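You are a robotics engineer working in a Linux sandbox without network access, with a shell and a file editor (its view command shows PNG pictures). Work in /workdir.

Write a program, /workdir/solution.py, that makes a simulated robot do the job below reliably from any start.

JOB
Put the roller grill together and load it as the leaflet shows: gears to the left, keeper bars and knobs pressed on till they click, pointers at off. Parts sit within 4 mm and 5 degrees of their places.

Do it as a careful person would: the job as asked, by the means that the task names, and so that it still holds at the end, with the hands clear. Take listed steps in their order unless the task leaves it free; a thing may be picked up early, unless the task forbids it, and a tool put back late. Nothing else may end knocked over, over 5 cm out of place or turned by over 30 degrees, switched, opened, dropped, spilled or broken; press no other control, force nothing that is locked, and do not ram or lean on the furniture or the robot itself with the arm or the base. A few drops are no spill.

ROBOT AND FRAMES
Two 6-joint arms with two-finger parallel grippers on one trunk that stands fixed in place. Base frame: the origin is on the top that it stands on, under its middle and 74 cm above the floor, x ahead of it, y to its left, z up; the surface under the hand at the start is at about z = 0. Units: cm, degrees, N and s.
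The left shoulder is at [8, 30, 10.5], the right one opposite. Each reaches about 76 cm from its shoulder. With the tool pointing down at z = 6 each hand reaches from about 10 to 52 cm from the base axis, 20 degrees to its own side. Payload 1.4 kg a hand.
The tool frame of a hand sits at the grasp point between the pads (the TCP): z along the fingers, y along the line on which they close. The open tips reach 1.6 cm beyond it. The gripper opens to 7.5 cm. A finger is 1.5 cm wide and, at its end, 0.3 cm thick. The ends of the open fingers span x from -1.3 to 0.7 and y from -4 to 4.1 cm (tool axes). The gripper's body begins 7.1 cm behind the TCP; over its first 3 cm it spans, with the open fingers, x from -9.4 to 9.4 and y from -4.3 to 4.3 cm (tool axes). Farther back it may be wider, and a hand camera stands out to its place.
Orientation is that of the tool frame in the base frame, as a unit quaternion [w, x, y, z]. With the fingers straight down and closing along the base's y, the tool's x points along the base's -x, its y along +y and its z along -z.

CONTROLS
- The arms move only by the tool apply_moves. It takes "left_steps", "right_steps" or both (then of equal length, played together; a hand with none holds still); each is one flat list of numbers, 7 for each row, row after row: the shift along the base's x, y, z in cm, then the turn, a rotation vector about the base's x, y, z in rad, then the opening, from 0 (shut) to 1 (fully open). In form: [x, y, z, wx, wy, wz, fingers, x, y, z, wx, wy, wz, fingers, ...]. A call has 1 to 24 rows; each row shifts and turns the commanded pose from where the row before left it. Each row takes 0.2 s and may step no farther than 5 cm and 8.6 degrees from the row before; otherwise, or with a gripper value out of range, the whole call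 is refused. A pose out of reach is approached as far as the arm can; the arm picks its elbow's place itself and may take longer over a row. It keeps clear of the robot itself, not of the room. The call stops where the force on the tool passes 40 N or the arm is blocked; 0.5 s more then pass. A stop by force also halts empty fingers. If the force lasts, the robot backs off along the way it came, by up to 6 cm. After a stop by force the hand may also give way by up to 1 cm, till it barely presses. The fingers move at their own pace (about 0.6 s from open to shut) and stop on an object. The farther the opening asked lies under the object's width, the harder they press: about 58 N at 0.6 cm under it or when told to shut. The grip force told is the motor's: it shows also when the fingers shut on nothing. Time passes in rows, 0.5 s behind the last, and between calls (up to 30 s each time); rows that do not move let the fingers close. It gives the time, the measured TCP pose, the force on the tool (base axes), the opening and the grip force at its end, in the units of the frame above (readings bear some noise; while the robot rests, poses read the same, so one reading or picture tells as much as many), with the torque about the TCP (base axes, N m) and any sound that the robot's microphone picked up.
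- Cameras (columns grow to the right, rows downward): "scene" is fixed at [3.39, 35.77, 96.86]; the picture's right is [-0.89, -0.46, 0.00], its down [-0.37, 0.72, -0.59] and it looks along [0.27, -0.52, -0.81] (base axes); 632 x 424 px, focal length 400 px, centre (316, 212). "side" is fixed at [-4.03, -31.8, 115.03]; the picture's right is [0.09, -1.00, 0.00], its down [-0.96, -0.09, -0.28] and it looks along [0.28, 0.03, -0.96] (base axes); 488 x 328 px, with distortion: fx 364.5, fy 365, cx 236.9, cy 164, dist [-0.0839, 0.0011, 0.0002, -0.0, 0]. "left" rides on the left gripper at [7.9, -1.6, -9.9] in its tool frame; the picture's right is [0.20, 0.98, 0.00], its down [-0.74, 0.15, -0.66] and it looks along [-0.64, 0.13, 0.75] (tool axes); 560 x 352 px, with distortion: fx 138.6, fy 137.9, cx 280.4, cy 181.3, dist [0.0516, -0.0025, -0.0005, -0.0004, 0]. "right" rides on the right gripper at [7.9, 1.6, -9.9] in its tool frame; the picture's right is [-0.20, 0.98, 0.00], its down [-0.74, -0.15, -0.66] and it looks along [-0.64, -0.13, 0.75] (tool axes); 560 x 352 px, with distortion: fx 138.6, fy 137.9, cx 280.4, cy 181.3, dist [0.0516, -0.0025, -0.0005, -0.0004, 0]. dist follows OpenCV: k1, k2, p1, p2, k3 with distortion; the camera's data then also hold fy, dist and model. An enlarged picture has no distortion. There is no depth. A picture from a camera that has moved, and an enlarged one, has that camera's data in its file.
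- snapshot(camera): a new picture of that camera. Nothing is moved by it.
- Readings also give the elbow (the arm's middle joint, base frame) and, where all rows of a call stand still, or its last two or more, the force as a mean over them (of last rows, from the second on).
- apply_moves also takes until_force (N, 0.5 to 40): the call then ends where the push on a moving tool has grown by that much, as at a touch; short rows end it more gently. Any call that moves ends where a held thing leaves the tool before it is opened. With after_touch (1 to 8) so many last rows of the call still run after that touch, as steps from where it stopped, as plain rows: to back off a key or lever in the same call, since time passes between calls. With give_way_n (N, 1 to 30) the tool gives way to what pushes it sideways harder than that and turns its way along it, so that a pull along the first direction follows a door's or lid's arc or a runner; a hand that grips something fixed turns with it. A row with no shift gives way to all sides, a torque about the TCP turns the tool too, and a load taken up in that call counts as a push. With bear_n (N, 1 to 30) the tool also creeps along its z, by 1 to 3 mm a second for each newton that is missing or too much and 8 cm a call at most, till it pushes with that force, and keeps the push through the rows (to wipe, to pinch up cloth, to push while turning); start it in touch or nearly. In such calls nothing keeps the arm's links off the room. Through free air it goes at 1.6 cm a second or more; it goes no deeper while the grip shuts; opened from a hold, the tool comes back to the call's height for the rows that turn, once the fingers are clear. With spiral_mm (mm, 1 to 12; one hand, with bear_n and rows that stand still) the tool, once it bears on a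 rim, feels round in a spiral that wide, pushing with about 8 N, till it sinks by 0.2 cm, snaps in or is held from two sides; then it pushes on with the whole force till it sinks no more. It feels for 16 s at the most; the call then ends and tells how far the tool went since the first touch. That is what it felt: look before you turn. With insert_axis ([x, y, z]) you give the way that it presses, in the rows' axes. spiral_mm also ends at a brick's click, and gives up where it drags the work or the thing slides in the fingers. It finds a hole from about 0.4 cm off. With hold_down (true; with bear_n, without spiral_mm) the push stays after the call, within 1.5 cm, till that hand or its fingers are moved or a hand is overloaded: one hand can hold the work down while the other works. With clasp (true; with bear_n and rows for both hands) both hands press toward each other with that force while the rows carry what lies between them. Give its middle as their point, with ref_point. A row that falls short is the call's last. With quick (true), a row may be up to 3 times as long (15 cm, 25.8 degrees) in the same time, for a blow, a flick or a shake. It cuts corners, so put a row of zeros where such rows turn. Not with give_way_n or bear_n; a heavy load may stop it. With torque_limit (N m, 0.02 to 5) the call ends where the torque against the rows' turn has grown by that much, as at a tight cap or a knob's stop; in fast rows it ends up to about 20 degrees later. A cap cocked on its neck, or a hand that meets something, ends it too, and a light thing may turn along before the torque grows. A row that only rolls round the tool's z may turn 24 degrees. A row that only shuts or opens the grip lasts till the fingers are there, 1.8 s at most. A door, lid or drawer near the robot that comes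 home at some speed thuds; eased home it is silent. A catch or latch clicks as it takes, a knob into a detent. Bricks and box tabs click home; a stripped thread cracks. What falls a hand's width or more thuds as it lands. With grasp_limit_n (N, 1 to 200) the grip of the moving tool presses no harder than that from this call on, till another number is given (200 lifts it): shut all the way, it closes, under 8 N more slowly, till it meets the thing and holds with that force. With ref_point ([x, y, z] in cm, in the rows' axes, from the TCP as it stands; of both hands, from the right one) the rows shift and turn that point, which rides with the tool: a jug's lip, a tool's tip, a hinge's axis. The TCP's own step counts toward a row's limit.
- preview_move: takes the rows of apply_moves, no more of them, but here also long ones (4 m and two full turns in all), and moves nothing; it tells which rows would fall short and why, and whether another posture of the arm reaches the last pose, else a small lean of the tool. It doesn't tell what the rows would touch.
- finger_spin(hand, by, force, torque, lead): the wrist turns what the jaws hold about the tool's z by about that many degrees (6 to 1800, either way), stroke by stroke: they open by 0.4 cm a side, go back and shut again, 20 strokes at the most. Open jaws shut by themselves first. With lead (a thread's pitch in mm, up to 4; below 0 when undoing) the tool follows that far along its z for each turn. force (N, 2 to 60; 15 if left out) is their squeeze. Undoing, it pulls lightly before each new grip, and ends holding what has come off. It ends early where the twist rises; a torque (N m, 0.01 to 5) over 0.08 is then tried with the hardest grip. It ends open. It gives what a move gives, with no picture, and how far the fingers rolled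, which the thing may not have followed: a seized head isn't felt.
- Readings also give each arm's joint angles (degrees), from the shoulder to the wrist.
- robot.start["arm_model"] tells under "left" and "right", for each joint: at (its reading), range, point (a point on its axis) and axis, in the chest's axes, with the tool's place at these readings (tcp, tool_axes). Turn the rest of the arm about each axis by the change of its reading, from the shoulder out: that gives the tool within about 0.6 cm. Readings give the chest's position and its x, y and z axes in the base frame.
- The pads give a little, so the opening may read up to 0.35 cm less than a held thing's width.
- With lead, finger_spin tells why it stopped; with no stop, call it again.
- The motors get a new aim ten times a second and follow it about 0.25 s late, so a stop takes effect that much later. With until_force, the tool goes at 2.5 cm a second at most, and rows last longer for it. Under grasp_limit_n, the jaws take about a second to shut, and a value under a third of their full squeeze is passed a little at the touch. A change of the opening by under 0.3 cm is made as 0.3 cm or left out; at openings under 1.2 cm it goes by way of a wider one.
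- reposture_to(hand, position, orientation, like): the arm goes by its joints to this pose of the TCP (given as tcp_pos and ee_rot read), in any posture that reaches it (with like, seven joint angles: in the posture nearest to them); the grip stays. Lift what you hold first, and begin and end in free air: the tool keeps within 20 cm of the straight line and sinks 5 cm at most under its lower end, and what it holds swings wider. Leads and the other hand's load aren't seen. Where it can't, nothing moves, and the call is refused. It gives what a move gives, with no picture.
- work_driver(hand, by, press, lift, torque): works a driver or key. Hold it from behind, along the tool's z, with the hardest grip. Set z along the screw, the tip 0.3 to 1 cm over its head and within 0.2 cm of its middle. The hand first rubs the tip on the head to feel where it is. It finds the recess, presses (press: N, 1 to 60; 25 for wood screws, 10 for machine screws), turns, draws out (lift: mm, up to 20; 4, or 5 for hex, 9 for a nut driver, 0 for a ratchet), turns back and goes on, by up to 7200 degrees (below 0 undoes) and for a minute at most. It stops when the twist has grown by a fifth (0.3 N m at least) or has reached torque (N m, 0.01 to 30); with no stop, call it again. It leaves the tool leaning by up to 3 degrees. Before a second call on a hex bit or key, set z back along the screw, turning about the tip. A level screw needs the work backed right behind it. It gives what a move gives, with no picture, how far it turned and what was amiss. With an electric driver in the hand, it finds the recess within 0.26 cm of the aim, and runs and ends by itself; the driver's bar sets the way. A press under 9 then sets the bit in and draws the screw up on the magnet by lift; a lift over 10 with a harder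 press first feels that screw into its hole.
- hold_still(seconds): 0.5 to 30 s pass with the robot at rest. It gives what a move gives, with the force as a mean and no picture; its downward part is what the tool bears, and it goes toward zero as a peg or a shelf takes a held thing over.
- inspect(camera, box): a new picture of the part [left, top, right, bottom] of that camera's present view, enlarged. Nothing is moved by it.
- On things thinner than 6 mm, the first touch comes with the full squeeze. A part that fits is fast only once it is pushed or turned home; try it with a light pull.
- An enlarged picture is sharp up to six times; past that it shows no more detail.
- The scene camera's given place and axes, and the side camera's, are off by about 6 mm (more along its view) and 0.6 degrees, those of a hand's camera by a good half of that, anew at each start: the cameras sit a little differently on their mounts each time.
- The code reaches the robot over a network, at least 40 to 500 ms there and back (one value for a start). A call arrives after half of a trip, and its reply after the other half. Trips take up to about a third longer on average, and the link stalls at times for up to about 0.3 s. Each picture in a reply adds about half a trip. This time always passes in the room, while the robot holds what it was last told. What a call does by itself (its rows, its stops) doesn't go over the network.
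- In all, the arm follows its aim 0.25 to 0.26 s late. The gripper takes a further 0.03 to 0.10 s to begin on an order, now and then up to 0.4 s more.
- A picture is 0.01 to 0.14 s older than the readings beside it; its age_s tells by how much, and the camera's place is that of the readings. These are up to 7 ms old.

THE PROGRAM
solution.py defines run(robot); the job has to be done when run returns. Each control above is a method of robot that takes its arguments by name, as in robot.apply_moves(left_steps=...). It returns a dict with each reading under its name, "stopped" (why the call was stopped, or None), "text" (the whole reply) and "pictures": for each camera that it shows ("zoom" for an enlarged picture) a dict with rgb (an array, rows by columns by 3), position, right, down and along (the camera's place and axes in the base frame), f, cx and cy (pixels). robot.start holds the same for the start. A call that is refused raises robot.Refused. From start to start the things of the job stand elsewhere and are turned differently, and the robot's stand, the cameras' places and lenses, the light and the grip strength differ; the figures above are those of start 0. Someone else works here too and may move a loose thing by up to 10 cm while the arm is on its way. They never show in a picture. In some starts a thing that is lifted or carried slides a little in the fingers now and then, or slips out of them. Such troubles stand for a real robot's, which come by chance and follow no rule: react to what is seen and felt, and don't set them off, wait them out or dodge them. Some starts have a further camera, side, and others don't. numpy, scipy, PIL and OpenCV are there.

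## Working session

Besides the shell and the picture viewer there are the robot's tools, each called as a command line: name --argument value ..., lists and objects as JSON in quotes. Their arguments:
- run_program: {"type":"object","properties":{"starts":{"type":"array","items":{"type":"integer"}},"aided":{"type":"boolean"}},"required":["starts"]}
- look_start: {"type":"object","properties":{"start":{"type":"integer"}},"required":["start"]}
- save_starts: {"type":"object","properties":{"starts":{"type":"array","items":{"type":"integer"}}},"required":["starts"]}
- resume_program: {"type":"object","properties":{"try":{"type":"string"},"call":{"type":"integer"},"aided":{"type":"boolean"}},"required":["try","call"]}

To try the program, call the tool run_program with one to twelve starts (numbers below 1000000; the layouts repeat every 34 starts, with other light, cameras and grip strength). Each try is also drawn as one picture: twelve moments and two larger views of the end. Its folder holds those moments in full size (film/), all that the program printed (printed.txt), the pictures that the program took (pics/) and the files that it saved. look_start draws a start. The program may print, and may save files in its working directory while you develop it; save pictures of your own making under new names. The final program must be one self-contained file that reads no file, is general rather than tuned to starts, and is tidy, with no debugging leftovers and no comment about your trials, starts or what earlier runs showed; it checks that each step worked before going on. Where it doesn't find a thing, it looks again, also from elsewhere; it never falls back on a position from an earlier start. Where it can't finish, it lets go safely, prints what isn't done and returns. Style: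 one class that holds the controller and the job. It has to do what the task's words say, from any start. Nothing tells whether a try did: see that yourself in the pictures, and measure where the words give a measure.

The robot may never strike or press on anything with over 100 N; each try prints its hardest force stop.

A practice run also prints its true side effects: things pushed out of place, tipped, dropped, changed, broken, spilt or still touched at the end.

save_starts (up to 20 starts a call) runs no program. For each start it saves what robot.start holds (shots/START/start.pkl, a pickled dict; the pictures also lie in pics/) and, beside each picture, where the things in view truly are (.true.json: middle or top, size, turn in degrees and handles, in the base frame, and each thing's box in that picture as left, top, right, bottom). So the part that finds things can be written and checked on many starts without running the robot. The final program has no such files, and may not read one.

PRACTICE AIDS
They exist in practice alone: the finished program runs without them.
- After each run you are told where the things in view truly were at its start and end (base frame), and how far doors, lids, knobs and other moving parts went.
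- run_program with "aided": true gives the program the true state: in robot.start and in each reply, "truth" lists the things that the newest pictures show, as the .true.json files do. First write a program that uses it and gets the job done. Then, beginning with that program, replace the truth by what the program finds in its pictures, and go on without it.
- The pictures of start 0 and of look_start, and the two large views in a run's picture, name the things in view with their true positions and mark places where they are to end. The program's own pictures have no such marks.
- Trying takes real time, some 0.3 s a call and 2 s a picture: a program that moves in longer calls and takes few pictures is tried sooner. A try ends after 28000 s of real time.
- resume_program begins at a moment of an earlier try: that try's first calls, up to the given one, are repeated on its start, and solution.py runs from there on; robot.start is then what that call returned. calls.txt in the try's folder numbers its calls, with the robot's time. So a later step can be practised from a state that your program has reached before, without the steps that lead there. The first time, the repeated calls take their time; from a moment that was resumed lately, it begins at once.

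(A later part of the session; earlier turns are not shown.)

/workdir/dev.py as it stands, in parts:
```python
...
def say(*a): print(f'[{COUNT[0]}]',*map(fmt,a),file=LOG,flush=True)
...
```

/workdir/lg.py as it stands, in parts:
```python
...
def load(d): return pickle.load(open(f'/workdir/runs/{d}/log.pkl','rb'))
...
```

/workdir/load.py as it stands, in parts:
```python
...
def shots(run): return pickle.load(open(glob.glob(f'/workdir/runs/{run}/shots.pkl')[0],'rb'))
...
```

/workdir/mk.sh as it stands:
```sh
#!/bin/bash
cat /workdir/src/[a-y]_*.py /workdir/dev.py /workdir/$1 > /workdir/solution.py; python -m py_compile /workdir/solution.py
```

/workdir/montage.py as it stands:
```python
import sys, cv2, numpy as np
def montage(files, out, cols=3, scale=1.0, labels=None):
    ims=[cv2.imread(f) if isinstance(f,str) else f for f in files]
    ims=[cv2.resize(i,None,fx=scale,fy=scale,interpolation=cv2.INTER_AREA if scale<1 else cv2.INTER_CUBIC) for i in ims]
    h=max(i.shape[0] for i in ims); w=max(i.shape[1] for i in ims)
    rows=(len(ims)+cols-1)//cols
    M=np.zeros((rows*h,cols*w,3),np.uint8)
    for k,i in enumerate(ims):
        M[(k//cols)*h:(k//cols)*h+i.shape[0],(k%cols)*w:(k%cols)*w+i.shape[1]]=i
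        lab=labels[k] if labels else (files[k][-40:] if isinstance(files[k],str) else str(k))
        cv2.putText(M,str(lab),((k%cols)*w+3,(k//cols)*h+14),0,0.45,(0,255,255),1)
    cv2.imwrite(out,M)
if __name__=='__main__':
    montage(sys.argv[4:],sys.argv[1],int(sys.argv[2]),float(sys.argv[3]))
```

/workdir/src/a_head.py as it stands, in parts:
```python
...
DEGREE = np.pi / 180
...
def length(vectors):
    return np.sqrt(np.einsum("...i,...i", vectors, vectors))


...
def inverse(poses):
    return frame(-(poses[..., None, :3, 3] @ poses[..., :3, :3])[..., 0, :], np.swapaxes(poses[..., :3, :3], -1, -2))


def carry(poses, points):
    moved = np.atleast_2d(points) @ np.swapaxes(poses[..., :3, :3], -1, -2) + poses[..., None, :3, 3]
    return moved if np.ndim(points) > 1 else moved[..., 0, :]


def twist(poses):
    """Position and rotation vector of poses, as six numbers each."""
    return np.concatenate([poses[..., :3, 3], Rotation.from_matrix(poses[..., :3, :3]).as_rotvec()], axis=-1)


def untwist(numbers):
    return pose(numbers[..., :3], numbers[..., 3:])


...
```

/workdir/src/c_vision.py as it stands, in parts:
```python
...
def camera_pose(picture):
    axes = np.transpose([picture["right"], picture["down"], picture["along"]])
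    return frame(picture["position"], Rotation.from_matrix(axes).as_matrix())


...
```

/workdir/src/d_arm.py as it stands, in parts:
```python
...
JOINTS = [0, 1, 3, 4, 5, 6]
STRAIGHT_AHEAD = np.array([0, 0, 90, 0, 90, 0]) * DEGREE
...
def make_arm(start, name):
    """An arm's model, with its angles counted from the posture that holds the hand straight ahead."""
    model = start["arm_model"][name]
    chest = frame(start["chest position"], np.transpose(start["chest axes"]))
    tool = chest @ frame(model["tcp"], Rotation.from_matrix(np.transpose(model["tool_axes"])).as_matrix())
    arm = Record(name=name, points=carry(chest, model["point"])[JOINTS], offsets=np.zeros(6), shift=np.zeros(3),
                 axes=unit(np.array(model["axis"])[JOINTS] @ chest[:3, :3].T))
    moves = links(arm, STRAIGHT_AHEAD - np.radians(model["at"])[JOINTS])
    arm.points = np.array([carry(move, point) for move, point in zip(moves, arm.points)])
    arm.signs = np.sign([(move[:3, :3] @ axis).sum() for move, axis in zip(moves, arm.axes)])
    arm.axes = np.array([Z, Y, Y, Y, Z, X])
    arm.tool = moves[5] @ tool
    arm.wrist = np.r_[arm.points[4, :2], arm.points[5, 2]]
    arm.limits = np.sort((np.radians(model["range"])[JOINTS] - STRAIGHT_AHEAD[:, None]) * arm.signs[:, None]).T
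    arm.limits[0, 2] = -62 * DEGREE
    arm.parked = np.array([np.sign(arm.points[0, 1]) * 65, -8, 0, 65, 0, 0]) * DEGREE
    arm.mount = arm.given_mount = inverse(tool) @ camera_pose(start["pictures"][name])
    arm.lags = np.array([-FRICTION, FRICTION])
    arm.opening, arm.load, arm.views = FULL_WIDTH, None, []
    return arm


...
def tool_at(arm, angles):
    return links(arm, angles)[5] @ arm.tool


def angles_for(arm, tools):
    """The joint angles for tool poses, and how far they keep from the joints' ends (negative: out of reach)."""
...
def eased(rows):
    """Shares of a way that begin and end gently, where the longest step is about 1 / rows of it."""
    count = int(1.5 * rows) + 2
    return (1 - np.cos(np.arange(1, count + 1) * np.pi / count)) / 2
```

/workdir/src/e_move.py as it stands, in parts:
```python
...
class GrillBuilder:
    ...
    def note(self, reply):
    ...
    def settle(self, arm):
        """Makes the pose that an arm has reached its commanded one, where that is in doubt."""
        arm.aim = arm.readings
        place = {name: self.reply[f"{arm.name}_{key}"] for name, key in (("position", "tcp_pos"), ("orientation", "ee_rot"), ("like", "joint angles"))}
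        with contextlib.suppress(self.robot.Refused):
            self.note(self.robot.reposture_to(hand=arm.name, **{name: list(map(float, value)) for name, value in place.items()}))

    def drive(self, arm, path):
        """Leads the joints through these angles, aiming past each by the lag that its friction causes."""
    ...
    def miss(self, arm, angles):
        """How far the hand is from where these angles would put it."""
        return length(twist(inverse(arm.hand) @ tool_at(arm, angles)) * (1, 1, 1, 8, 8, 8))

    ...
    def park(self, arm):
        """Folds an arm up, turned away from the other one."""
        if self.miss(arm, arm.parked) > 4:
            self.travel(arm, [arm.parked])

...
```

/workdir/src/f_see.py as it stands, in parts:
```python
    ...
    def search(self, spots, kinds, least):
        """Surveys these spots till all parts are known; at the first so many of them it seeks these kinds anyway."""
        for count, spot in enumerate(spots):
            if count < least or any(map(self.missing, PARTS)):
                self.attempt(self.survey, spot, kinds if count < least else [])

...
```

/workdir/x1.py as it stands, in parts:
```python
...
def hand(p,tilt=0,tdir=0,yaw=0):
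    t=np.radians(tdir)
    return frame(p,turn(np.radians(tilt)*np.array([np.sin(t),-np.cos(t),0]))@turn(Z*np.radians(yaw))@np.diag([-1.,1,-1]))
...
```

View /workdir/m.png

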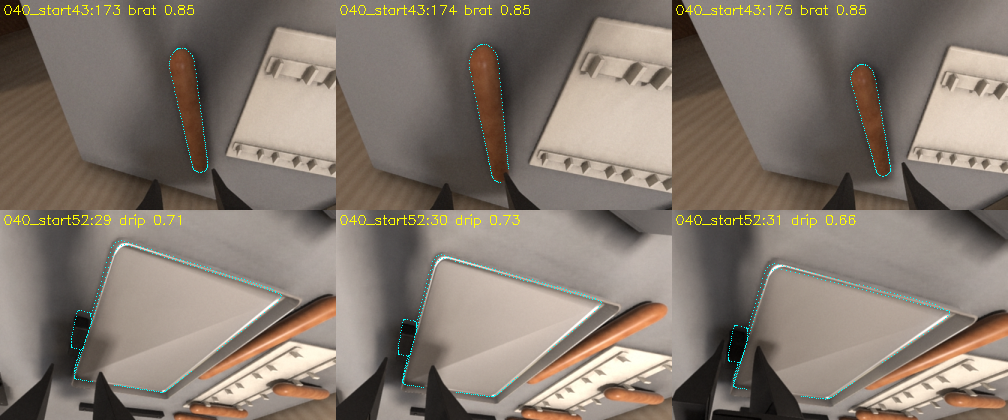

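```bash
cd /workdir && ls runs/040_start43/pics | head -5; ls runs/040_start43/pics | wc -l; ls runs/040_start43/pics | grep zoom | sed -n '345,352p'; cat runs/040_start43/pics/$(ls runs/040_start43/pics | grep "zoom.*json" | head -1) | head -c 700; sed -n 1,25p replay.py
```

```text
000_left.json
000_left.png
000_right.json
000_right.png
000_scene.json
374
839_zoom.json
839_zoom.png
844_zoom.json
844_zoom.png
853_zoom.json
853_zoom.png
859_zoom.json
859_zoom.png
{"position": [10.25, 9.66, 38.15], "right": [-0.8396, 0.2369, -0.4889], "down": [0.0474, 0.9284, 0.3685], "along": [0.5412, 0.2862, -0.7907], "f": 364.1, "cx": 297.6, "cy": 98.0, "age_s": 0.101}from mock import *
from load import shots,view_of,brief
ALLK={k.name:k for k in (*PARTS,*STANDS,GRILL,LEAFLET)}
def replay(run,i,held=None):
    S=shots(run); s=S[i]; n=int(run.split('start')[1])
    c=GrillBuilder(Record(start=pickle.load(open(f'/workdir/shots/{n%34}/start.pkl','rb')))); c.unseen=[]
    c.things=[Record(kind=ALLK[n],pose=p,seat=seat,score=0.8) for n,p,seat in s['things']]; c.grill=c.things[0]
    leaf=[t for t in c.things if t.kind is LEAFLET]
    if leaf: c.table=block((-6,74),leaf[0].pose[1,3]+(-50,50),(-50,50))
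    for a in c.arms:
        last=[t for t in S[:i+1 or None] if t['arm']==a.name][-1]
        a.offsets,a.mount=last['offsets'],last['mount']; a.shift=last['hand'][:3,3]-tool_at(a,last['angles'])[:3,3]
        a.angles=last['angles'] if last is s else a.parked; a.hand=tool_at(a,a.angles); a.width=a.opening=last['width']
    arm=[a for a in c.arms if a.name==s['arm']][0]
    if held:
        t=min(c.loose(held),key=lambda t:length(t.pose[:3,3]-arm.hand[:3,3])); t.grip=t.ideal=inverse(arm.hand)@t.pose; arm.load=t; arm.opening=0; t.origin=t.pose
    return c,arm,s
```

```bash
cd /workdir && cat > t49.py <<'E'
import pickle,sys,json,glob,numpy as np
from load import *
np.set_printoptions(precision=2,suppress=True,linewidth=170)
def table(run):
    S=pickle.load(open(f'runs/{run}/shots.pkl','rb')); n=int(run.split('start')[1])
    J=sorted(glob.glob(f'runs/{run}/pics/*_zoom.json'),key=lambda f:int(f.split('/')[-1].split('_')[0]))
    st=pickle.load(open(f'/workdir/shots/{n%34}/start.pkl','rb')); arms={k:make_arm(st,k) for k in('left','right')}
    assert len(J)==len(S)
    out=[]
    for s,f in zip(S,J):
        j=json.load(open(f)); a=arms[s['arm']]; H=tool_at(a,s['readings'])
        loc=carry(inverse(H),np.array(j['position'])); al=H[:3,:3].T@j['along']
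        out.append((s['arm'],loc,al,np.degrees(s['readings']),H))
    return out
if __name__=='__main__':
  for run in sys.argv[1:]:
    T=table(run); line=[]
    for arm in('left','right'):
        L=np.array([t[1] for t in T if t[0]==arm]); m=np.median(L,0); d=length(L-m)
        print(run,arm,'median',m,'pct50/90/99',np.percentile(d,[50,90,99]),[(i,round(float(length(t[1]-m)),2),int(t[3][2])) for i,t in enumerate(T) if t[0]==arm and length(t[1]-m)>0.3][:12])
E
python t49.py 040_start43 040_start65 040_start48 038_start31
```

```text
040_start43 left median [ 7.89 -1.72 -9.95] pct50/90/99 [0.07 0.15 0.19] []
040_start43 right median [ 7.88  1.65 -9.95] pct50/90/99 [0.05 0.11 0.2 ] []
040_start65 left median [ 7.91 -1.62 -9.95] pct50/90/99 [0.12 0.17 0.25] [(130, 0.36, -54)]
040_start65 right median [ 7.89  1.64 -9.96] pct50/90/99 [0.05 0.14 0.27] []
040_start48 left median [ 7.89 -1.67 -9.93] pct50/90/99 [0.12 0.19 0.25] [(77, 0.37, -56)]
040_start48 right median [ 7.89  1.63 -9.97] pct50/90/99 [0.04 0.11 0.31] [(10, 0.34, -3)]
038_start31 left median [ 7.88 -1.59 -9.95] pct50/90/99 [0.12 0.19 0.29] [(76, 0.46, 5), (117, 0.82, -65)]
038_start31 right median [ 7.89  1.65 -9.95] pct50/90/99 [0.05 0.09 0.21] []
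```

```bash
cd /workdir && cat > solution.py <<'E'
import numpy as np
def run(robot):
    f=open('log.txt','w')
    def show(tag,r): print('---',tag,r.get('time'),r.get('right_tcp_pos'),r.get('right_joint angles'),r.get('right_contact_force'),'|',[l for l in r['text'].split('\n') if not l.startswith(('left_','right_','chest','time'))],file=f,flush=True)
    show('start',robot.start)
    r=robot.hold_still(seconds=0.5); show('hold',r)
    r=robot.hold_still(seconds=2); show('hold',r)
    for k in range(2):
        r=robot.reposture_to(hand='right',position=r['right_tcp_pos'],orientation=r['right_ee_rot'],like=r['right_joint angles']); show('settle',r)
        r=robot.hold_still(seconds=1); show('hold',r)
E
sed -n '785,790p' runs/040_start43/calls.txt
```

```text
785 1277.3 s preview_move
786 1277.6 s inspect
787 1279.3 s preview_move
788 1280.7 s apply_moves
789 1281.7 s reposture_to
790 1282.7 s apply_moves
```

resume_program --try "runs/040_start43" --call 788

```text
start 43: the program ran to its end; ended at 1289 s after 6 calls; force stops 0; side effects: none; picture: runs/041_start43/film.png
truly, at the start (base frame, cm): roller grill middle [34.6, -3.8, 5.6], turned -98.0 degrees; drip pan middle [29.7, -32.3, 1.2], turned -89.0 degrees; steel roller middle [15.0, 29.6, 1.4], turned -98.0 degrees; steel roller middle [28.2, 25.9, 2.7], turned -94.0 degrees; steel roller middle [33.0, 25.5, 2.7], turned -94.0 degrees; steel roller middle [37.8, 25.2, 2.7], turned -94.0 degrees; steel roller middle [42.5, 24.8, 2.7], turned -94.0 degrees; bratwurst middle [49.4, -28.7, 2.1], turned 9.0 degrees; bratwurst middle [50.6, -55.3, 1.1], turned 165.0 degrees; bratwurst middle [50.7, -37.4, 2.1], turned 9.0 degrees; bratwurst middle [54.9, -48.4, 1.1], turned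 -153.0 degrees; keeper bar middle [29.5, -46.2, 0.7], turned -84.0 degrees; dial knob middle [54.1, 31.8, 1.0], turned -117.0 degrees; keeper bar middle [8.5, -52.6, 0.7], turned 54.0 degrees; dial knob middle [60.7, 38.3, 1.0], turned -22.0 degrees; roller rest middle [33.0, 25.5, 1.4], turned -94.0 degrees
truly, at the end (base frame, cm): roller grill middle [34.6, -3.8, 5.6], turned -98.0 degrees; drip pan middle [33.3, -7.4, 2.4], turned -98.0 degrees; steel roller middle [26.9, -6.5, 7.8], turned -98.0 degrees; steel roller middle [37.6, -8.1, 7.8], turned -98.0 degrees; steel roller middle [41.2, -8.6, 7.8], turned -98.0 degrees; steel roller middle [34.0, -7.7, 7.8], turned -98.0 degrees; steel roller middle [30.5, -7.1, 7.8], turned -98.0 degrees; bratwurst middle [32.2, -7.4, 9.4], turned 82.0 degrees; bratwurst middle [35.8, -7.7, 9.3], turned -98.0 degrees; bratwurst middle [39.4, -8.2, 9.3], turned 82.0 degrees; bratwurst middle [54.9, -48.4, 1.1], turned -153.0 degrees; keeper bar middle [35.5, 2.7, 10.8], turned -98.0 degrees; dial knob middle [41.4, 6.4, 11.0], turned -98.0 degrees; keeper bar middle [32.6, -17.7, 10.7], turned 82.0 degrees; dial knob middle [31.9, 7.7, 11.0], turned -98.0 degrees; sausage board middle [50.4, -35.2, 1.1], turned 9.0 degrees
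```

```bash
cd /workdir && cat runs/041_start43/log.txt | cut -c1-300
```

```text
--- start 1280.0 [56.36, -49.5, 11.37] [-16.6, 53.5, 0.0, 31.4, 71.3, 94.1, -45.3] [-6.3, 2.4, -3.0] | ["right joints allow a turn about the tool's z of: [10.0, -70.0]", 'head pan, tilt: [-16.0, 61.2]']
--- hold 1281.2 [58.86, -50.29, 12.01] [-16.6, 55.0, 0.0, 29.0, 66.3, 94.1, -45.3] [-7.3, 1.2, -3.2] | ['head pan, tilt: [-16.0, 61.2]']
--- hold 1283.3 [56.26, -49.4, 6.0] [-16.6, 57.0, 0.0, 36.1, 68.0, 93.9, -45.5] [4.0, -1.5, 0.8] | ['head pan, tilt: [-16.0, 61.2]', 'stops so far: 1', 'stopped (right hand): the arm was blocked; the commanded pose is now the measured one']
--- settle 1284.2 [56.65, -49.49, 5.58] [-16.6, 58.2, 0.0, 35.0, 67.7, 93.9, -45.5] [4.5, -1.8, 0.8] | ['head pan, tilt: [-16.0, 61.2]', 'stops so far: 1']
--- hold 1286.0 [56.48, -49.47, 5.35] [-16.6, 58.2, 0.0, 35.5, 67.7, 93.9, -45.5] [3.3, -0.7, 0.2] | ['head pan, tilt: [-16.0, 61.2]', 'stops so far: 1']
--- settle 1286.9 [56.26, -49.37, 4.89] [-16.5, 58.4, 0.0, 36.0, 67.8, 93.9, -45.5] [2.9, -1.3, 0.9] | ['head pan, tilt: [-16.0, 61.2]', 'stops so far: 1']
--- hold 1288.6 [56.23, -49.37, 4.86] [-16.5, 58.4, 0.0, 36.1, 67.8, 93.9, -45.5] [3.8, -1.0, 0.7] | ['head pan, tilt: [-16.0, 61.2]', 'stops so far: 1']
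```

```bash
cd /workdir
cat > t50.py <<'E'
import glob,re,numpy as np
rows=[]
for f in glob.glob('runs/040_*/log.txt'):
    for l in open(f):
        m=re.search(r'steer (\d+)/([\d.]+) \[(.*?)\].*lag \[(.*?)\] q \[(.*?)\]',l)
        if m: rows.append([float(m[2]),*map(float,m[3].split()),*map(float,m[4].split()),*map(float,m[5].split())])
R=np.array(rows); j3=R[:,15]; miss=np.linalg.norm(R[:,1:4],axis=1)
for lo,hi in((-70,-55),(-55,-48),(-48,-40),(-40,-30),(-30,-10),(-10,20),(20,90)):
    k=(j3>=lo)&(j3<hi)
    if k.any(): print(lo,hi,k.sum(),'miss50/90/max',np.percentile(miss[k],[50,90,100]).round(2),'lagmax',np.abs(R[k,7:13]).max(0))
E
python t50.py; cp src/d_arm.py /tmp/d62.py; (python mock.py $(seq 0 10) $(seq 12 16) > /tmp/m62a.txt 2>&1 &  python mock.py $(seq 17 33) > /tmp/m62b.txt 2>&1; wait); cat /tmp/m62a.txt /tmp/m62b.txt | cut -c1-150
```

```text
-70 -55 5 miss50/90/max [0.68 0.94 1.08] lagmax [0.4 2.6 2.9 1.8 1.4 1.1]
-55 -48 8 miss50/90/max [0.22 0.65 0.81] lagmax [0.4 2.6 1.2 2.4 1.3 1.4]
-48 -40 67 miss50/90/max [0.25 0.67 1.55] lagmax [0.5 3.6 1.9 4.3 1.5 1.2]
-40 -30 109 miss50/90/max [0.21 0.63 1.19] lagmax [0.5 3.6 2.2 2.7 2.4 1.3]
-30 -10 139 miss50/90/max [0.18 0.4  0.77] lagmax [0.7 3.3 2.2 4.1 3.  1.3]
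-10 20 210 miss50/90/max [0.13 0.27 0.55] lagmax [0.7 2.7 2.  2.6 2.1 3.5]
20 90 99 miss50/90/max [0.13 0.26 0.37] lagmax [0.9 2.2 1.5 4.  2.1 1.7]
0 dr: R1 | ro: R0 R0 R1 R1 R1 | ke: R0 R0 | kn: L1 L1 | br: R2 R3 R4 R4 14s
1 dr: R1 | ro: L1 L1 L1 L1 L1 | ke: R2 R0 | kn: L1 L9>L0 | br: R2 R2 R2 R2 17s
2 dr: R9>R1 | ro: L1 L1 L1 L1 L1 | ke: R2 R0 | kn: L1 L2 | br: R2 R2 R2 R6 14s
3 dr: R6>R1 | ro: R0 R1 R1 R2 L3 | ke: R0 R0 | kn: L2 L2 | br: R2 R2 R3 R5 14s
4 dr: R8>R1 | ro: L2 L1 L1 L1 L1 | ke: R1 R0 | kn: L1 L1 | br: R2 R2 R2 R6 13s
5 dr: R1 | ro: L4 L3 L2 L1 R5>R0 | ke: R1 R0 | kn: L2 L5 | br: R2 R2 R2 R5 17s
6 dr: R1 | ro: R1 R1 R1 L1 L1 | ke: R1 R0 | kn: L1 L1 | br: R2 R2 R2 R4 12s
7 dr: R10>R1 | ro: L2 L2 L3 L3 L5>R1 | ke: R2 R0 | kn: L1 L5 | br: R2 R2 R2 R2 20s
8 dr: R6 | ro: L1 L1 L1 L1 L1 | ke: R1 R0 | kn: L6>L2 L6 | br: R2 R2 R3 R13 15s
9 dr: R1 | ro: L1 L1 L1 L1 L10 | ke: R1 R0 | kn: L1 L1 | br: R2 R2 R2 R2 11s
10 dr: R1 | ro: L1 L1 L1 L1 L2 | ke: R2 R0 | kn: L2 L13>L0 | br: R2 R2 R2 R2 18s
12 dr: R1 | ro: L2 L1 L1 L1 L2 | ke: R1 R0 | kn: L1 L3 | br: R2 R2 R2 R6 13s
13 dr: R1 | ro: R1 R2 L2 L1 L1 | ke: R1 R0 | kn: L1 L8>R1 | br: R2 R2 R2 R4 18s
14 dr: L1 | ro: L0 L1 L1 L1 L1 | ke: L5 R5>L0 | kn: L2 L7 | br: L3 L4 R5 R4 15s
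15 dr: R1 | ro: R1 R1 R1 R1 R1 | ke: R0 R0 | kn: L2 L6>R0 | br: R2 R2 R2 R3 20s
16 dr: R2 | ro: L1 L1 L1 L1 L4 | ke: R1 R0 | kn: L4 L3 | br: R2 R2 R2 R2 10s
17 dr: R1 | ro: L1 L1 L1 L1 L1 | ke: R1 R0 | kn: L1 L1 | br: R2 R2 R3 R3 15s
18 dr: R1 | ro: L1 L0 L0 L1 L1 | ke: R4>L0 R1 | kn: L2 L2 | br: R2 R2 R3 R3 16s
19 dr: R1 | ro: R1 L2 L1 L1 L1 | ke: R1 R0 | kn: L1 L6 | br: R2 R2 R2 R3 14s
20 dr: R1 | ro: R1 R1 R1 R1 R2 | ke: R0 R0 | kn: L2 L9>R0 | br: R2 R2 R3 R4 21s
21 dr: R1 | ro: R1 L2 L2 L1 L2 | ke: R1 R0 | kn: L1 L1 | br: R2 R2 R2 R3 12s
22 dr: R1 | ro: R1 L1 L1 L1 L1 | ke: R1 R0 | kn: L1 L4 | br: R2 R2 R2 R3 14s
23 dr: R6 | ro: R1 L1 L1 L1 L1 | ke: R0 R0 | kn: L1 L3 | br: R2 R2 R2 R3 14s
24 dr: R1 | ro: L3 L2 L2 L1 L5 | ke: R1 R0 | kn: L1 L1 | br: R2 R2 R2 R2 12s
25 dr: R2 | ro: R1 R1 R1 R2 L3 | ke: R0 R0 | kn: L1 L6>R0 | br: R2 R2 R2 R5 16s
26 dr: R1 | ro: R2 R2 L2 L1 L1 | ke: R1 R0 | kn: L1 L2 | br: R2 R2 R2 R11 11s
27 dr: R1 | ro: L2 L1 L1 L1 L5>R0 | ke: R1 R0 | kn: L1 L1 | br: R2 R2 R2 R3 18s
28 dr: R1 | ro: L1 L1 L1 L1 L5>R1 | ke: R4 R0 | kn: L2 L4 | br: R3 R2 R2 R3 18s
29 dr: R8>R1 | ro: L1 L1 L1 L1 R4 | ke: R1 R0 | kn: L3 L6>L1 | br: R1 R2 R2 R3 24s
30 dr: R1 | ro: R1 R1 R1 R1 L1 | ke: R0 R0 | kn: L5>R1 L9>R1 | br: R2 R2 R3 R10 16s
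31 dr: R8>L1 | ro: L0 L1 L1 L1 L1 | ke: R4>L0 R1 | kn: L11>L0 L17>L0 | br: L3 R4 R3 R10 24s
32 dr: R1 | ro: R0 R1 R1 R2 R2 | ke: R0 R0 | kn: L2 L6>R0 | br: R2 R2 R4 R9 15s
33 dr: R6>R1 | ro: L2 L1 L1 L1 L1 | ke: R1 R0 | kn: L2 L8>L0 | br: R2 R2 R2 R2 13s
```

```bash
cd /workdir && sed -i 's/arm.limits\[0, 2\] = -62 \* DEGREE/arm.limits[0, 2] = -54 * DEGREE/' src/d_arm.py && (python mock.py $(seq 0 10) $(seq 12 16) > /tmp/m54a.txt 2>&1 &  python mock.py $(seq 17 33) > /tmp/m54b.txt 2>&1; wait); cat /tmp/m54a.txt /tmp/m54b.txt | grep -E "FAIL|[LR][1-9][0-9]" | cut -c1-150
```

```text
7 dr: R10>R1 | ro: L2 L2 L3 L3 L5>R1 | ke: R2 R0 | kn: L1 L5 | br: R2 R2 R2 R3 22s
8 dr: R6 | ro: L1 L1 L1 L1 L1 | ke: R1 R0 | kn: L6>R2 L7 | br: R2 R2 R4 R13 13s
9 dr: R1 | ro: L2 L1 L1 L1 L10 | ke: R1 R0 | kn: L1 L2 | br: R2 R2 R2 R2 9s
10 dr: R1 | ro: L1 L1 L1 L1 L2 | ke: R2 R0 | kn: L2 L13>L0 | br: R2 R2 R2 R2 12s
20 dr: R1 | ro: R1 R1 R1 R2 R2 | ke: R0 R0 | kn: L2 L10>R0 | br: R2 R2 R3 R5 11s
26 dr: R1 | ro: R2 R2 L2 L1 L1 | ke: R1 R0 | kn: L1 L3 | br: R2 R2 R2 R28 8s
30 dr: R1 | ro: R1 R1 R1 R2 L2 | ke: R0 R0 | kn: L5>R1 L9>R1 | br: R2 R2 R3 R10 15s
31 dr: R8>L1 | ro: L0 L1 L1 L1 L1 | ke: R4>L0 R1 | kn: L13>L0 L24>L0 | br: L3 R5 R4 R11 16s
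```

```bash
cd /workdir && sed -i 's/arm.limits\[0, 2\] = -54 \* DEGREE/arm.limits[0, 2] = -62 * DEGREE/' src/d_arm.py; python - <<'E'
import pickle,numpy as np
from load import *
from t49 import table
np.set_printoptions(precision=3,suppress=True,linewidth=170)
for n in (9,31):
  st=pickle.load(open(f'/workdir/shots/{n}/start.pkl','rb'))
  for name in('left','right'):
    a=make_arm(st,name); m=st['arm_model'][name]
    print(n,name,'pts',a.points.round(2).tolist(),'tool',twist(a.tool), 'tcp-read',np.array(m['tcp'])+st['chest position']-st[name+'_tcp_pos'])
print(m, st['chest position'],st['right_joint angles'])
E
```

```text
9 left pts [[6.01, 29.99, 6.42], [8.01, 29.99, 10.51], [8.01, 29.99, 36.92], [32.51, 29.99, 42.92], [39.92, 29.99, 46.86], [43.44, 29.99, 42.91]] tool [56.549 29.992 38.516 -0.     1.571 -0.   ] tcp-read [ 0.01 -0.01  0.01]
9 right pts [[6.01, -30.01, 6.42], [8.01, -30.01, 10.51], [8.02, -30.01, 36.91], [32.51, -30.01, 42.91], [39.91, -30.01, 46.86], [43.44, -30.01, 42.91]] tool [ 56.541 -30.001  38.506  -0.      1.571   0.   ] tcp-read [ 0.01 -0.01  0.02]
31 left pts [[6.01, 29.99, 6.41], [8.0, 29.99, 10.5], [8.01, 29.99, 36.91], [32.51, 29.99, 42.9], [39.91, 29.99, 46.85], [43.44, 29.98, 42.9]] tool [56.529 29.984 38.498 -0.     1.571  0.   ] tcp-read [ 0.01 -0.03  0.01]
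31 right pts [[6.01, -30.01, 6.41], [8.01, -30.01, 10.5], [8.01, -30.0, 36.91], [32.51, -30.01, 42.91], [39.92, -30.01, 46.86], [43.44, -30.0, 42.91]] tool [ 56.544 -30.012  38.506   0.      1.571   0.   ] tcp-read [ 0.01 -0.    0.  ]
{'at': [0.53, 25.43, 0.0, 73.69, 81.25, 88.87, 1.05], 'range': [[-148.0, 173.0], [-88.0, 118.0], [0.0, 0.0], [2.0, 175.0], [-88.0, 88.0], [2.0, 178.0], [-118.0, 118.0]], 'point': [[6.0, -30.0, -4.09], [8.0, -29.98, 0.0], [8.0, -29.98, 0.0], [19.34, -29.87, 23.85], [44.48, -29.64, 25.89], [48.38, -29.61, 18.46], [44.41, -29.57, 14.96]], 'axis': [[0.0, 0.0, 1.0], [-0.0093, 1.0, 0.0], [0.0, 0.0, 0.0], [-0.0093, 1.0, 0.0], [-0.0093, 1.0, 0.0], [-0.9999, -0.0093, 0.0065], [-0.0067, 0.0196, -0.9998]], 'slides': [False, False, False, False, False, False, False], 'tcp': [39.92, -29.28, 1.89], 'tool_axes': [[-0.9999, 0.0091, 0.0069], [0.0092, 0.9998, 0.0195], [-0.0067, 0.0196, -0.9998]]} [0.01, -0.01, 10.5] [0.5, 25.4, 0.0, 73.7, 81.3, 88.9, 1.1]
```

```bash
cd /workdir && python - <<'E'
import pickle,numpy as np
from load import *
np.set_printoptions(precision=2,suppress=True,linewidth=170)
st=pickle.load(open(f'/workdir/shots/9/start.pkl','rb'))
for name,q,p in(('left',[65.8, 58.1, 0, 24.2, 74.7, 101.7, 66.6],[28.37,-21.16,10.44]),('left',[65.7, 42.8, 0.0, 46.3, 68.0, 101.6, 66.6],[26.98, -17.88, 13.01]),('right',[-16.6, 53.5, 0, 31.4, 71.3, 94.1, -45.3],[56.36,-49.5,11.37]),('right',[-16.5, 58.4, 0, 36.1, 67.8, 93.9, -45.5],[56.23,-49.37,4.86]),('right',[-16.6, 55.0, 0.0, 29.0, 66.3, 94.1, -45.3],[58.86, -50.29, 12.01])):
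    a=make_arm(st,name); r=a.signs*(np.radians(q)[JOINTS]-STRAIGHT_AHEAD); print(tool_at(a,r)[:3,3]-p)
E
cat > x12.py <<'E'
class Probe(Dev):
    def work(s):
        for a in s.arms: s.settle(a)
        s.park(s.arms[0]); arm=s.arms[1]; arm.limits[0,2]=-75*DEGREE; s.unseen=[]
        for j2,j4 in((48,62),(52,72)):
          for j3 in(-45,-52,-56,-59,-62,-65):
            q=np.radians([-50,j2-(j3+58)/2-8,j3,j4-(j3+58)/2,3,-45.])
            s.drive(arm,arm.angles+eased(np.abs(q-arm.angles).max()/0.06)[:,None]*(q-arm.angles)); out=[]
            for k in range(4):
                out+=[np.degrees(arm.readings-arm.aim)[1:4].round(1)]
                s.note(s.robot.hold_still(seconds=0.7))
            say(j3,'z',arm.hand[2,3],*out)
Dev=Probe
E
./mk.sh x12.py
```

```text
[ 0.01 -0.03  0.  ]
[-0.02 -0.01 -0.  ]
[ 0.02 -0.02 -0.  ]
[ 0.03  0.03 -0.05]
[ 0.01  0.03 -0.01]
```

run_program --starts '[9,43]'

```text
start 9: the program ran to its end; ended at 104 s after 65 calls; force stops 0; side effects: none; picture: runs/042_start9/film.png
truly, at the start (base frame, cm): roller grill middle [34.6, -3.8, 5.6], turned -98.0 degrees; drip pan middle [29.7, -32.3, 1.2], turned -89.0 degrees; steel roller middle [15.0, 29.6, 1.4], turned -98.0 degrees; steel roller middle [28.2, 25.9, 2.7], turned -94.0 degrees; steel roller middle [33.0, 25.5, 2.7], turned -94.0 degrees; steel roller middle [37.8, 25.2, 2.7], turned -94.0 degrees; steel roller middle [42.5, 24.8, 2.7], turned -94.0 degrees; bratwurst middle [49.4, -28.7, 2.1], turned 9.0 degrees; bratwurst middle [50.6, -55.3, 1.1], turned 165.0 degrees; bratwurst middle [50.7, -37.4, 2.1], turned 9.0 degrees; bratwurst middle [54.9, -48.4, 1.1], turned -153.0 degrees; keeper bar middle [29.5, -46.2, 0.7], turned -84.0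 degrees; dial knob middle [54.1, 31.8, 1.0], turned -117.0 degrees; keeper bar middle [8.5, -52.6, 0.7], turned 54.0 degrees; dial knob middle [60.7, 38.3, 1.0], turned -22.0 degrees; roller rest middle [33.0, 25.5, 1.4], turned -94.0 degrees
truly, at the end (base frame, cm): roller grill middle [34.6, -3.8, 5.6], turned -98.0 degrees; drip pan middle [29.7, -32.3, 1.2], turned -89.0 degrees; steel roller middle [15.0, 29.6, 1.4], turned -98.0 degrees; steel roller middle [28.2, 25.9, 2.7], turned -94.0 degrees; steel roller middle [33.0, 25.5, 2.7], turned -94.0 degrees; steel roller middle [37.8, 25.2, 2.7], turned -94.0 degrees; steel roller middle [42.5, 24.8, 2.7], turned -94.0 degrees; bratwurst middle [49.4, -28.7, 2.1], turned 9.0 degrees; bratwurst middle [50.6, -55.3, 1.1], turned 165.0 degrees; bratwurst middle [50.7, -37.4, 2.1], turned 9.0 degrees; bratwurst middle [54.9, -48.4, 1.1], turned -153.0 degrees; keeper bar middle [29.5, -46.2, 0.7], turned -84.0 degrees; dial knob middle [54.1, 31.8, 1.0], turned -117.0 degrees; keeper bar middle [8.5, -52.6, 0.7], turned 54.0 degrees; dial knob middle [60.7, 38.3, 1.0], turned -22.0 degrees; sausage board middle [50.4, -35.2, 1.1], turned 9.0 degrees

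start 43: the program ran to its end; ended at 99 s after 65 calls; force stops 0; side effects: none; picture: runs/042_start43/film.png
truly, at the start (base frame, cm): roller grill middle [34.6, -3.8, 5.6], turned -98.0 degrees; drip pan middle [29.7, -32.3, 1.2], turned -89.0 degrees; steel roller middle [15.0, 29.6, 1.4], turned -98.0 degrees; steel roller middle [28.2, 25.9, 2.7], turned -94.0 degrees; steel roller middle [33.0, 25.5, 2.7], turned -94.0 degrees; steel roller middle [37.8, 25.2, 2.7], turned -94.0 degrees; steel roller middle [42.5, 24.8, 2.7], turned -94.0 degrees; bratwurst middle [49.4, -28.7, 2.1], turned 9.0 degrees; bratwurst middle [50.6, -55.3, 1.1], turned 165.0 degrees; bratwurst middle [50.7, -37.4, 2.1], turned 9.0 degrees; bratwurst middle [54.9, -48.4, 1.1], turned -153.0 degrees; keeper bar middle [29.5, -46.2, 0.7], turned -84.0 degrees; dial knob middle [54.1, 31.8, 1.0], turned -117.0 degrees; keeper bar middle [8.5, -52.6, 0.7], turned 54.0 degrees; dial knob middle [60.7, 38.3, 1.0], turned -22.0 degrees; roller rest middle [33.0, 25.5, 1.4], turned -94.0 degrees
truly, at the end (base frame, cm): roller grill middle [34.6, -3.8, 5.6], turned -98.0 degrees; drip pan middle [29.7, -32.3, 1.2], turned -89.0 degrees; steel roller middle [15.0, 29.6, 1.4], turned -98.0 degrees; steel roller middle [28.2, 25.9, 2.7], turned -94.0 degrees; steel roller middle [33.0, 25.5, 2.7], turned -94.0 degrees; steel roller middle [37.8, 25.2, 2.7], turned -94.0 degrees; steel roller middle [42.5, 24.8, 2.7], turned -94.0 degrees; bratwurst middle [49.4, -28.7, 2.1], turned 9.0 degrees; bratwurst middle [50.6, -55.3, 1.1], turned 165.0 degrees; bratwurst middle [50.7, -37.4, 2.1], turned 9.0 degrees; bratwurst middle [54.9, -48.4, 1.1], turned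 -153.0 degrees; keeper bar middle [29.5, -46.2, 0.7], turned -84.0 degrees; dial knob middle [54.1, 31.8, 1.0], turned -117.0 degrees; keeper bar middle [8.5, -52.6, 0.7], turned 54.0 degrees; dial knob middle [60.7, 38.3, 1.0], turned -22.0 degrees; sausage board middle [50.4, -35.2, 1.1], turned 9.0 degrees
```

```bash
cd /workdir && cat runs/042_start*/log.txt | cut -c1-150
```

```text
[1] SETTLE [0 0 0 0 0 0] time: 0.9|left_tcp_pos: [39.95, 29.11, 10.77]|left_ee_rot: [0.002, -0.004, 1.0, 
[2] SETTLE [0 0 0 0 0 0] time: 1.9|left_tcp_pos: [39.95, 29.11, 10.77]|left_ee_rot: [0.002, -0.004, 1.0, 
[9] -45 z 24.40 [-0.9 0.1 1.9] [-0.9 0.1 1.7] [-0.9 0 1.7] [-0.9 0 1.7]
[14] -52 z 24.77 [-1.8 1.8 -1.8] [-1.8 1.7 -1.6] [-1.8 1.7 -1.6] [-1.8 1.6 -1.6]
[19] -56 z 24.85 [-2.1 2.1 -1.9] [-2.1 2 -1.7] [-2 2 -1.6] [-2 2 -1.6]
[24] -59 z 24.90 [-0.8 0.5 -0.5] [-0.8 -0.1 -0.4] [-0.8 -0.2 -0.4] [-0.8 -0.2 -0.4]
[29] -62 z 25.34 [-1.4 0.1 -0.8] [-0.9 -0 -0.3] [-0.9 -0.1 -0.3] [-0.9 -0.1 -0.3]
[34] -65 z 24.26 [-0.7 -1.4 -0.9] [-0.8 0.5 -0.3] [-0.7 0.5 -0.3] [-0.7 0.5 -0.3]
[39] -45 z 17.84 [2 -1.2 1.1] [2 -0.7 1.1] [2 -0.7 1.1] [1.9 -0.7 1.1]
[44] -52 z 18.62 [-2 1.8 -1.7] [-1.9 1.7 -1.3] [-1.9 1.6 -1.3] [-1.9 1.6 -1.3]
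[49] -56 z 18.97 [-1.4 0.8 -1] [-1.2 0.6 -0.6] [-1.2 0.5 -0.6] [-1.2 0.5 -0.6]
[54] -59 z 18.91 [-1.2 0.4 -0.7] [-1.2 0.4 -0.7] [-1.1 0.4 -0.7] [-1.1 0.4 -0.7]
[59] -62 z 19.61 [-1.4 1.1 -1.4] [-1.2 0 -1.9] [-1.2 -0.1 -1.9] [-1.1 -0.1 -1.9]
[61] SETTLE [0 0.4 0.1 0.2 0.2 0.1] time: 92.9|left_tcp_pos: [18.77, 58.16, 23.33]|left_ee_rot: [0.236, -0.517, 0.80
[65] -65 z 16.69 [0.4 0.1 0.2] [0.6 -0.6 0.4] [0.6 -0.6 0.4] [0.6 -0.6 0.4]
[65] END 98.60 cpu 0.38
[1] SETTLE [0 0 0 0 0 0] time: 0.9|left_tcp_pos: [39.96, 29.12, 10.76]|left_ee_rot: [0.002, -0.004, 1.0, 
[2] SETTLE [0 0 0 0 0 0] time: 1.9|left_tcp_pos: [39.96, 29.12, 10.76]|left_ee_rot: [0.002, -0.004, 1.0, 
[9] -45 z 24.26 [-1 0.5 1.3] [-1 0.4 1.3] [-1 0.4 1.3] [-0.9 0.4 1.3]
[14] -52 z 24.83 [-0.5 -0.7 -0.3] [-0.5 -0.7 -0.1] [-0.5 -0.8 -0.1] [-0.5 -0.8 -0.1]
[19] -56 z 25.06 [-0.7 -0.5 -0.4] [-0.7 -0.5 -0.3] [-0.6 -0.6 -0.2] [-0.6 -0.6 -0.2]
[24] -59 z 25.01 [-1 0.1 -0.6] [-0.9 -0 -0.4] [-0.9 -0 -0.4] [-0.9 -0.1 -0.4]
[29] -62 z 25.00 [-1.2 0.8 -1.1] [-1.2 0.8 -1.1] [-1.2 0.8 -1.1] [-1.2 0.8 -1]
[34] -65 z 25.11 [-1.7 1.4 -1.7] [-1.4 0.9 -0.9] [-1.4 0.9 -0.9] [-1.3 0.8 -0.8]
[39] -45 z 17.60 [2 -0.9 0.9] [2 -0.4 0.8] [1.9 -0.4 0.8] [1.9 -0.3 0.8]
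[44] -52 z 18.79 [-2.2 2.2 -1.9] [-2.1 2 -1.6] [-2.1 2 -1.5] [-2 1.9 -1.5]
[49] -56 z 18.93 [-1.9 1.7 -1.6] [-1.9 1.6 -1.2] [-1.9 1.6 -1.2] [-1.9 1.5 -1.2]
[54] -59 z 19.35 [-1.3 1.2 -1.1] [-1.2 0 -0.4] [-1.2 0 -0.4] [-1.2 -0.1 -0.4]
[59] -62 z 19.50 [-0.3 -0.8 -3.5] [-0.2 -0.5 -3.5] [-0.2 -0.5 -3.5] [-0.1 -0.5 -3.5]
[61] SETTLE [0 0.3 0 -0.1 0.2 0] time: 97.8|left_tcp_pos: [18.74, 58.07, 23.27]|left_ee_rot: [0.235, -0.516, 0.80
[65] -65 z 18.94 [0.3 0 -0.1] [0.2 0 -0.2] [0.2 0 -0.2] [0.2 0 -0.2]
[65] END 103.90 cpu 0.36
```

```bash
cd /workdir && cat > t51.py <<'E'
import pickle,sys,json,glob,numpy as np
from load import *
np.set_printoptions(precision=2,suppress=True,linewidth=170)
for run in sys.argv[1:]:
    S=pickle.load(open(f'runs/{run}/shots.pkl','rb')); n=int(run.split('start')[1])
    J=sorted(glob.glob(f'runs/{run}/pics/*_zoom.json'),key=lambda f:int(f.split('/')[-1].split('_')[0]))
    st=pickle.load(open(f'/workdir/shots/{n%34}/start.pkl','rb'))
    for name in('left','right'):
        a=make_arm(st,name); E=[];R=[]
        for s,f in zip(S,J):
            if s['arm']==name: E.append(inverse(tool_at(a,s['readings']))@camera_pose(json.load(open(f)))); R.append(s['readings'])
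        E=np.array(E);R=np.array(R); M=E[0]@untwist(np.median(twist(inverse(E[0])@E),0))
        q=angles_for(a,tool_at(a,R)@E@inverse(M))[0]; d=np.degrees(q-R); tip=length((E@inverse(M))[:,:3,3])
        print(run,name,len(R),'sd',d.std(0),'med',np.median(np.abs(d),0),'tip50/90/99',np.percentile(tip,[50,90,99]))
        if run==sys.argv[1] and name=='left': print(np.c_[d,np.degrees(R)][20:32])
E
python t51.py 040_start43 040_start65
```

```text
040_start43 left 94 sd [0.13 0.2  0.3  0.16 0.13 0.16] med [0.04 0.09 0.15 0.09 0.04 0.06] tip50/90/99 [0.09 0.17 0.21]
[[  0.     0.17  -0.11   0.04   0.02  -0.15 -49.9   46.   -59.9   80.     1.4   49.7 ]
 [ -0.01   0.03  -0.12  -0.28   0.    -0.01 -49.7   37.2  -35.2   63.8    0.8   50.  ]
 [ -0.03   0.15  -0.3    0.22  -0.09  -0.04 -49.5   36.4  -31.5   60.3    1.3   49.4 ]
 [ -0.08   0.08  -0.06   0.1   -0.06  -0.09 -48.9   37.5  -33.4   61.7    0.5   49.6 ]
 [ -0.02  -0.06  -0.03   0.15  -0.05  -0.02 -49.2   36.8  -23.3   52.5    0.8   49.7 ]
 [ -0.09   0.02  -0.24   0.16  -0.05  -0.05 -49.7   32.7  -28.3   60.5    2.5   48.8 ]
 [ -0.08   0.05  -0.02   0.03  -0.21   0.24  -1.8  -10.    24.6   76.8  -15.8   90.9 ]
 [ -0.09  -0.02  -0.08   0.03   0.04  -0.05  -1.8   -7.9   33.2   66.7  -16.1   91.3 ]
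 [ -0.04  -0.04  -0.06   0.15  -0.03  -0.04  -2.8   -7.7   32.5   66.7  -16.1   90.  ]
 [  0.01   0.09  -0.19  -0.05   0.12  -0.34 -49.8   35.5  -43.6   76.9   -5.6   46.6 ]
 [ -0.07   0.12  -0.28   0.11  -0.04  -0.03 -50.    40.9  -44.    76.1   -5.    47.  ]
 [ -0.04   0.05  -0.15   0.07  -0.04  -0.02 -49.7   38.6  -37.9   72.1   -5.1   46.9 ]]
040_start43 right 89 sd [0.07 0.09 0.15 0.11 0.12 0.13] med [0.03 0.05 0.06 0.08 0.04 0.05] tip50/90/99 [0.06 0.13 0.27]
040_start65 left 155 sd [0.09 0.19 0.24 0.19 0.12 0.16] med [0.17 0.16 0.19 0.09 0.04 0.16] tip50/90/99 [0.12 0.18 0.34]
040_start65 right 66 sd [0.04 0.12 0.14 0.2  0.14 0.11] med [0.03 0.06 0.08 0.07 0.04 0.03] tip50/90/99 [0.05 0.18 0.32]
```

```bash
cd /workdir && sed -e 's/M=E\[0\]@untwist(np.median(twist(inverse(E\[0\])@E),0))/M=a.given_mount/' -e "s/'med',np.median(np.abs(d),0)/'mean',d.mean(0)/" -e '/if run==sys.argv/d' t51.py > t52.py && python t52.py 030_start9 030_start3 038_start26 038_start30
```

```text
Traceback (most recent call last):
  File "/workdir/t52.py", line 5, in <module>
    S=pickle.load(open(f'runs/{run}/shots.pkl','rb')); n=int(run.split('start')[1])
                  ~~~~^^^^^^^^^^^^^^^^^^^^^^^^^^^^^^
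FileNotFoundError: [Errno 2] No such file or directory: 'runs/030_start9/shots.pkl'
```

```bash
cd /workdir && ls -d runs/030_* | tr '\n' ' '; python t52.py 030_start1 030_start3 038_start26 038_start30
```

```text
runs/030_start1 runs/030_start10 runs/030_start13 runs/030_start17 runs/030_start2 runs/030_start3 runs/030_start5 runs/030_start6 runs/030_start7 runs/030_start8 030_start1 left 94 sd [0.23 0.19 0.27 0.12 0.09 0.24] mean [-0.14 -0.   -0.1   0.14 -0.01 -0.15] tip50/90/99 [0.18 0.25 0.3 ]
030_start1 right 84 sd [0.06 0.12 0.14 0.13 0.07 0.09] mean [ 0.01  0.08 -0.13  0.08  0.01  0.01] tip50/90/99 [0.07 0.11 0.26]
030_start3 left 53 sd [0.07 0.17 0.26 0.16 0.12 0.11] mean [ 0.04 -0.04  0.05 -0.02 -0.01  0.01] tip50/90/99 [0.07 0.15 0.22]
030_start3 right 178 sd [0.13 0.1  0.17 0.11 0.08 0.14] mean [-0.06 -0.02  0.09 -0.03 -0.03 -0.08] tip50/90/99 [0.09 0.12 0.21]
038_start26 left 79 sd [0.12 0.31 0.5  0.28 0.08 0.16] mean [ 0.1  -0.23  0.4  -0.19 -0.05  0.06] tip50/90/99 [0.12 0.16 0.18]
038_start26 right 135 sd [0.08 0.09 0.17 0.09 0.07 0.1 ] mean [-0.02  0.01 -0.    0.05 -0.01 -0.05] tip50/90/99 [0.08 0.12 0.22]
038_start30 left 34 sd [0.17 0.39 0.66 0.33 0.11 0.24] mean [-0.1   0.25 -0.36  0.12 -0.02 -0.13] tip50/90/99 [0.16 0.22 0.25]
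038_start30 right 178 sd [0.08 0.1  0.17 0.14 0.09 0.12] mean [ 0.03  0.03 -0.09  0.06 -0.03  0.01] tip50/90/99 [0.06 0.11 0.27]
```

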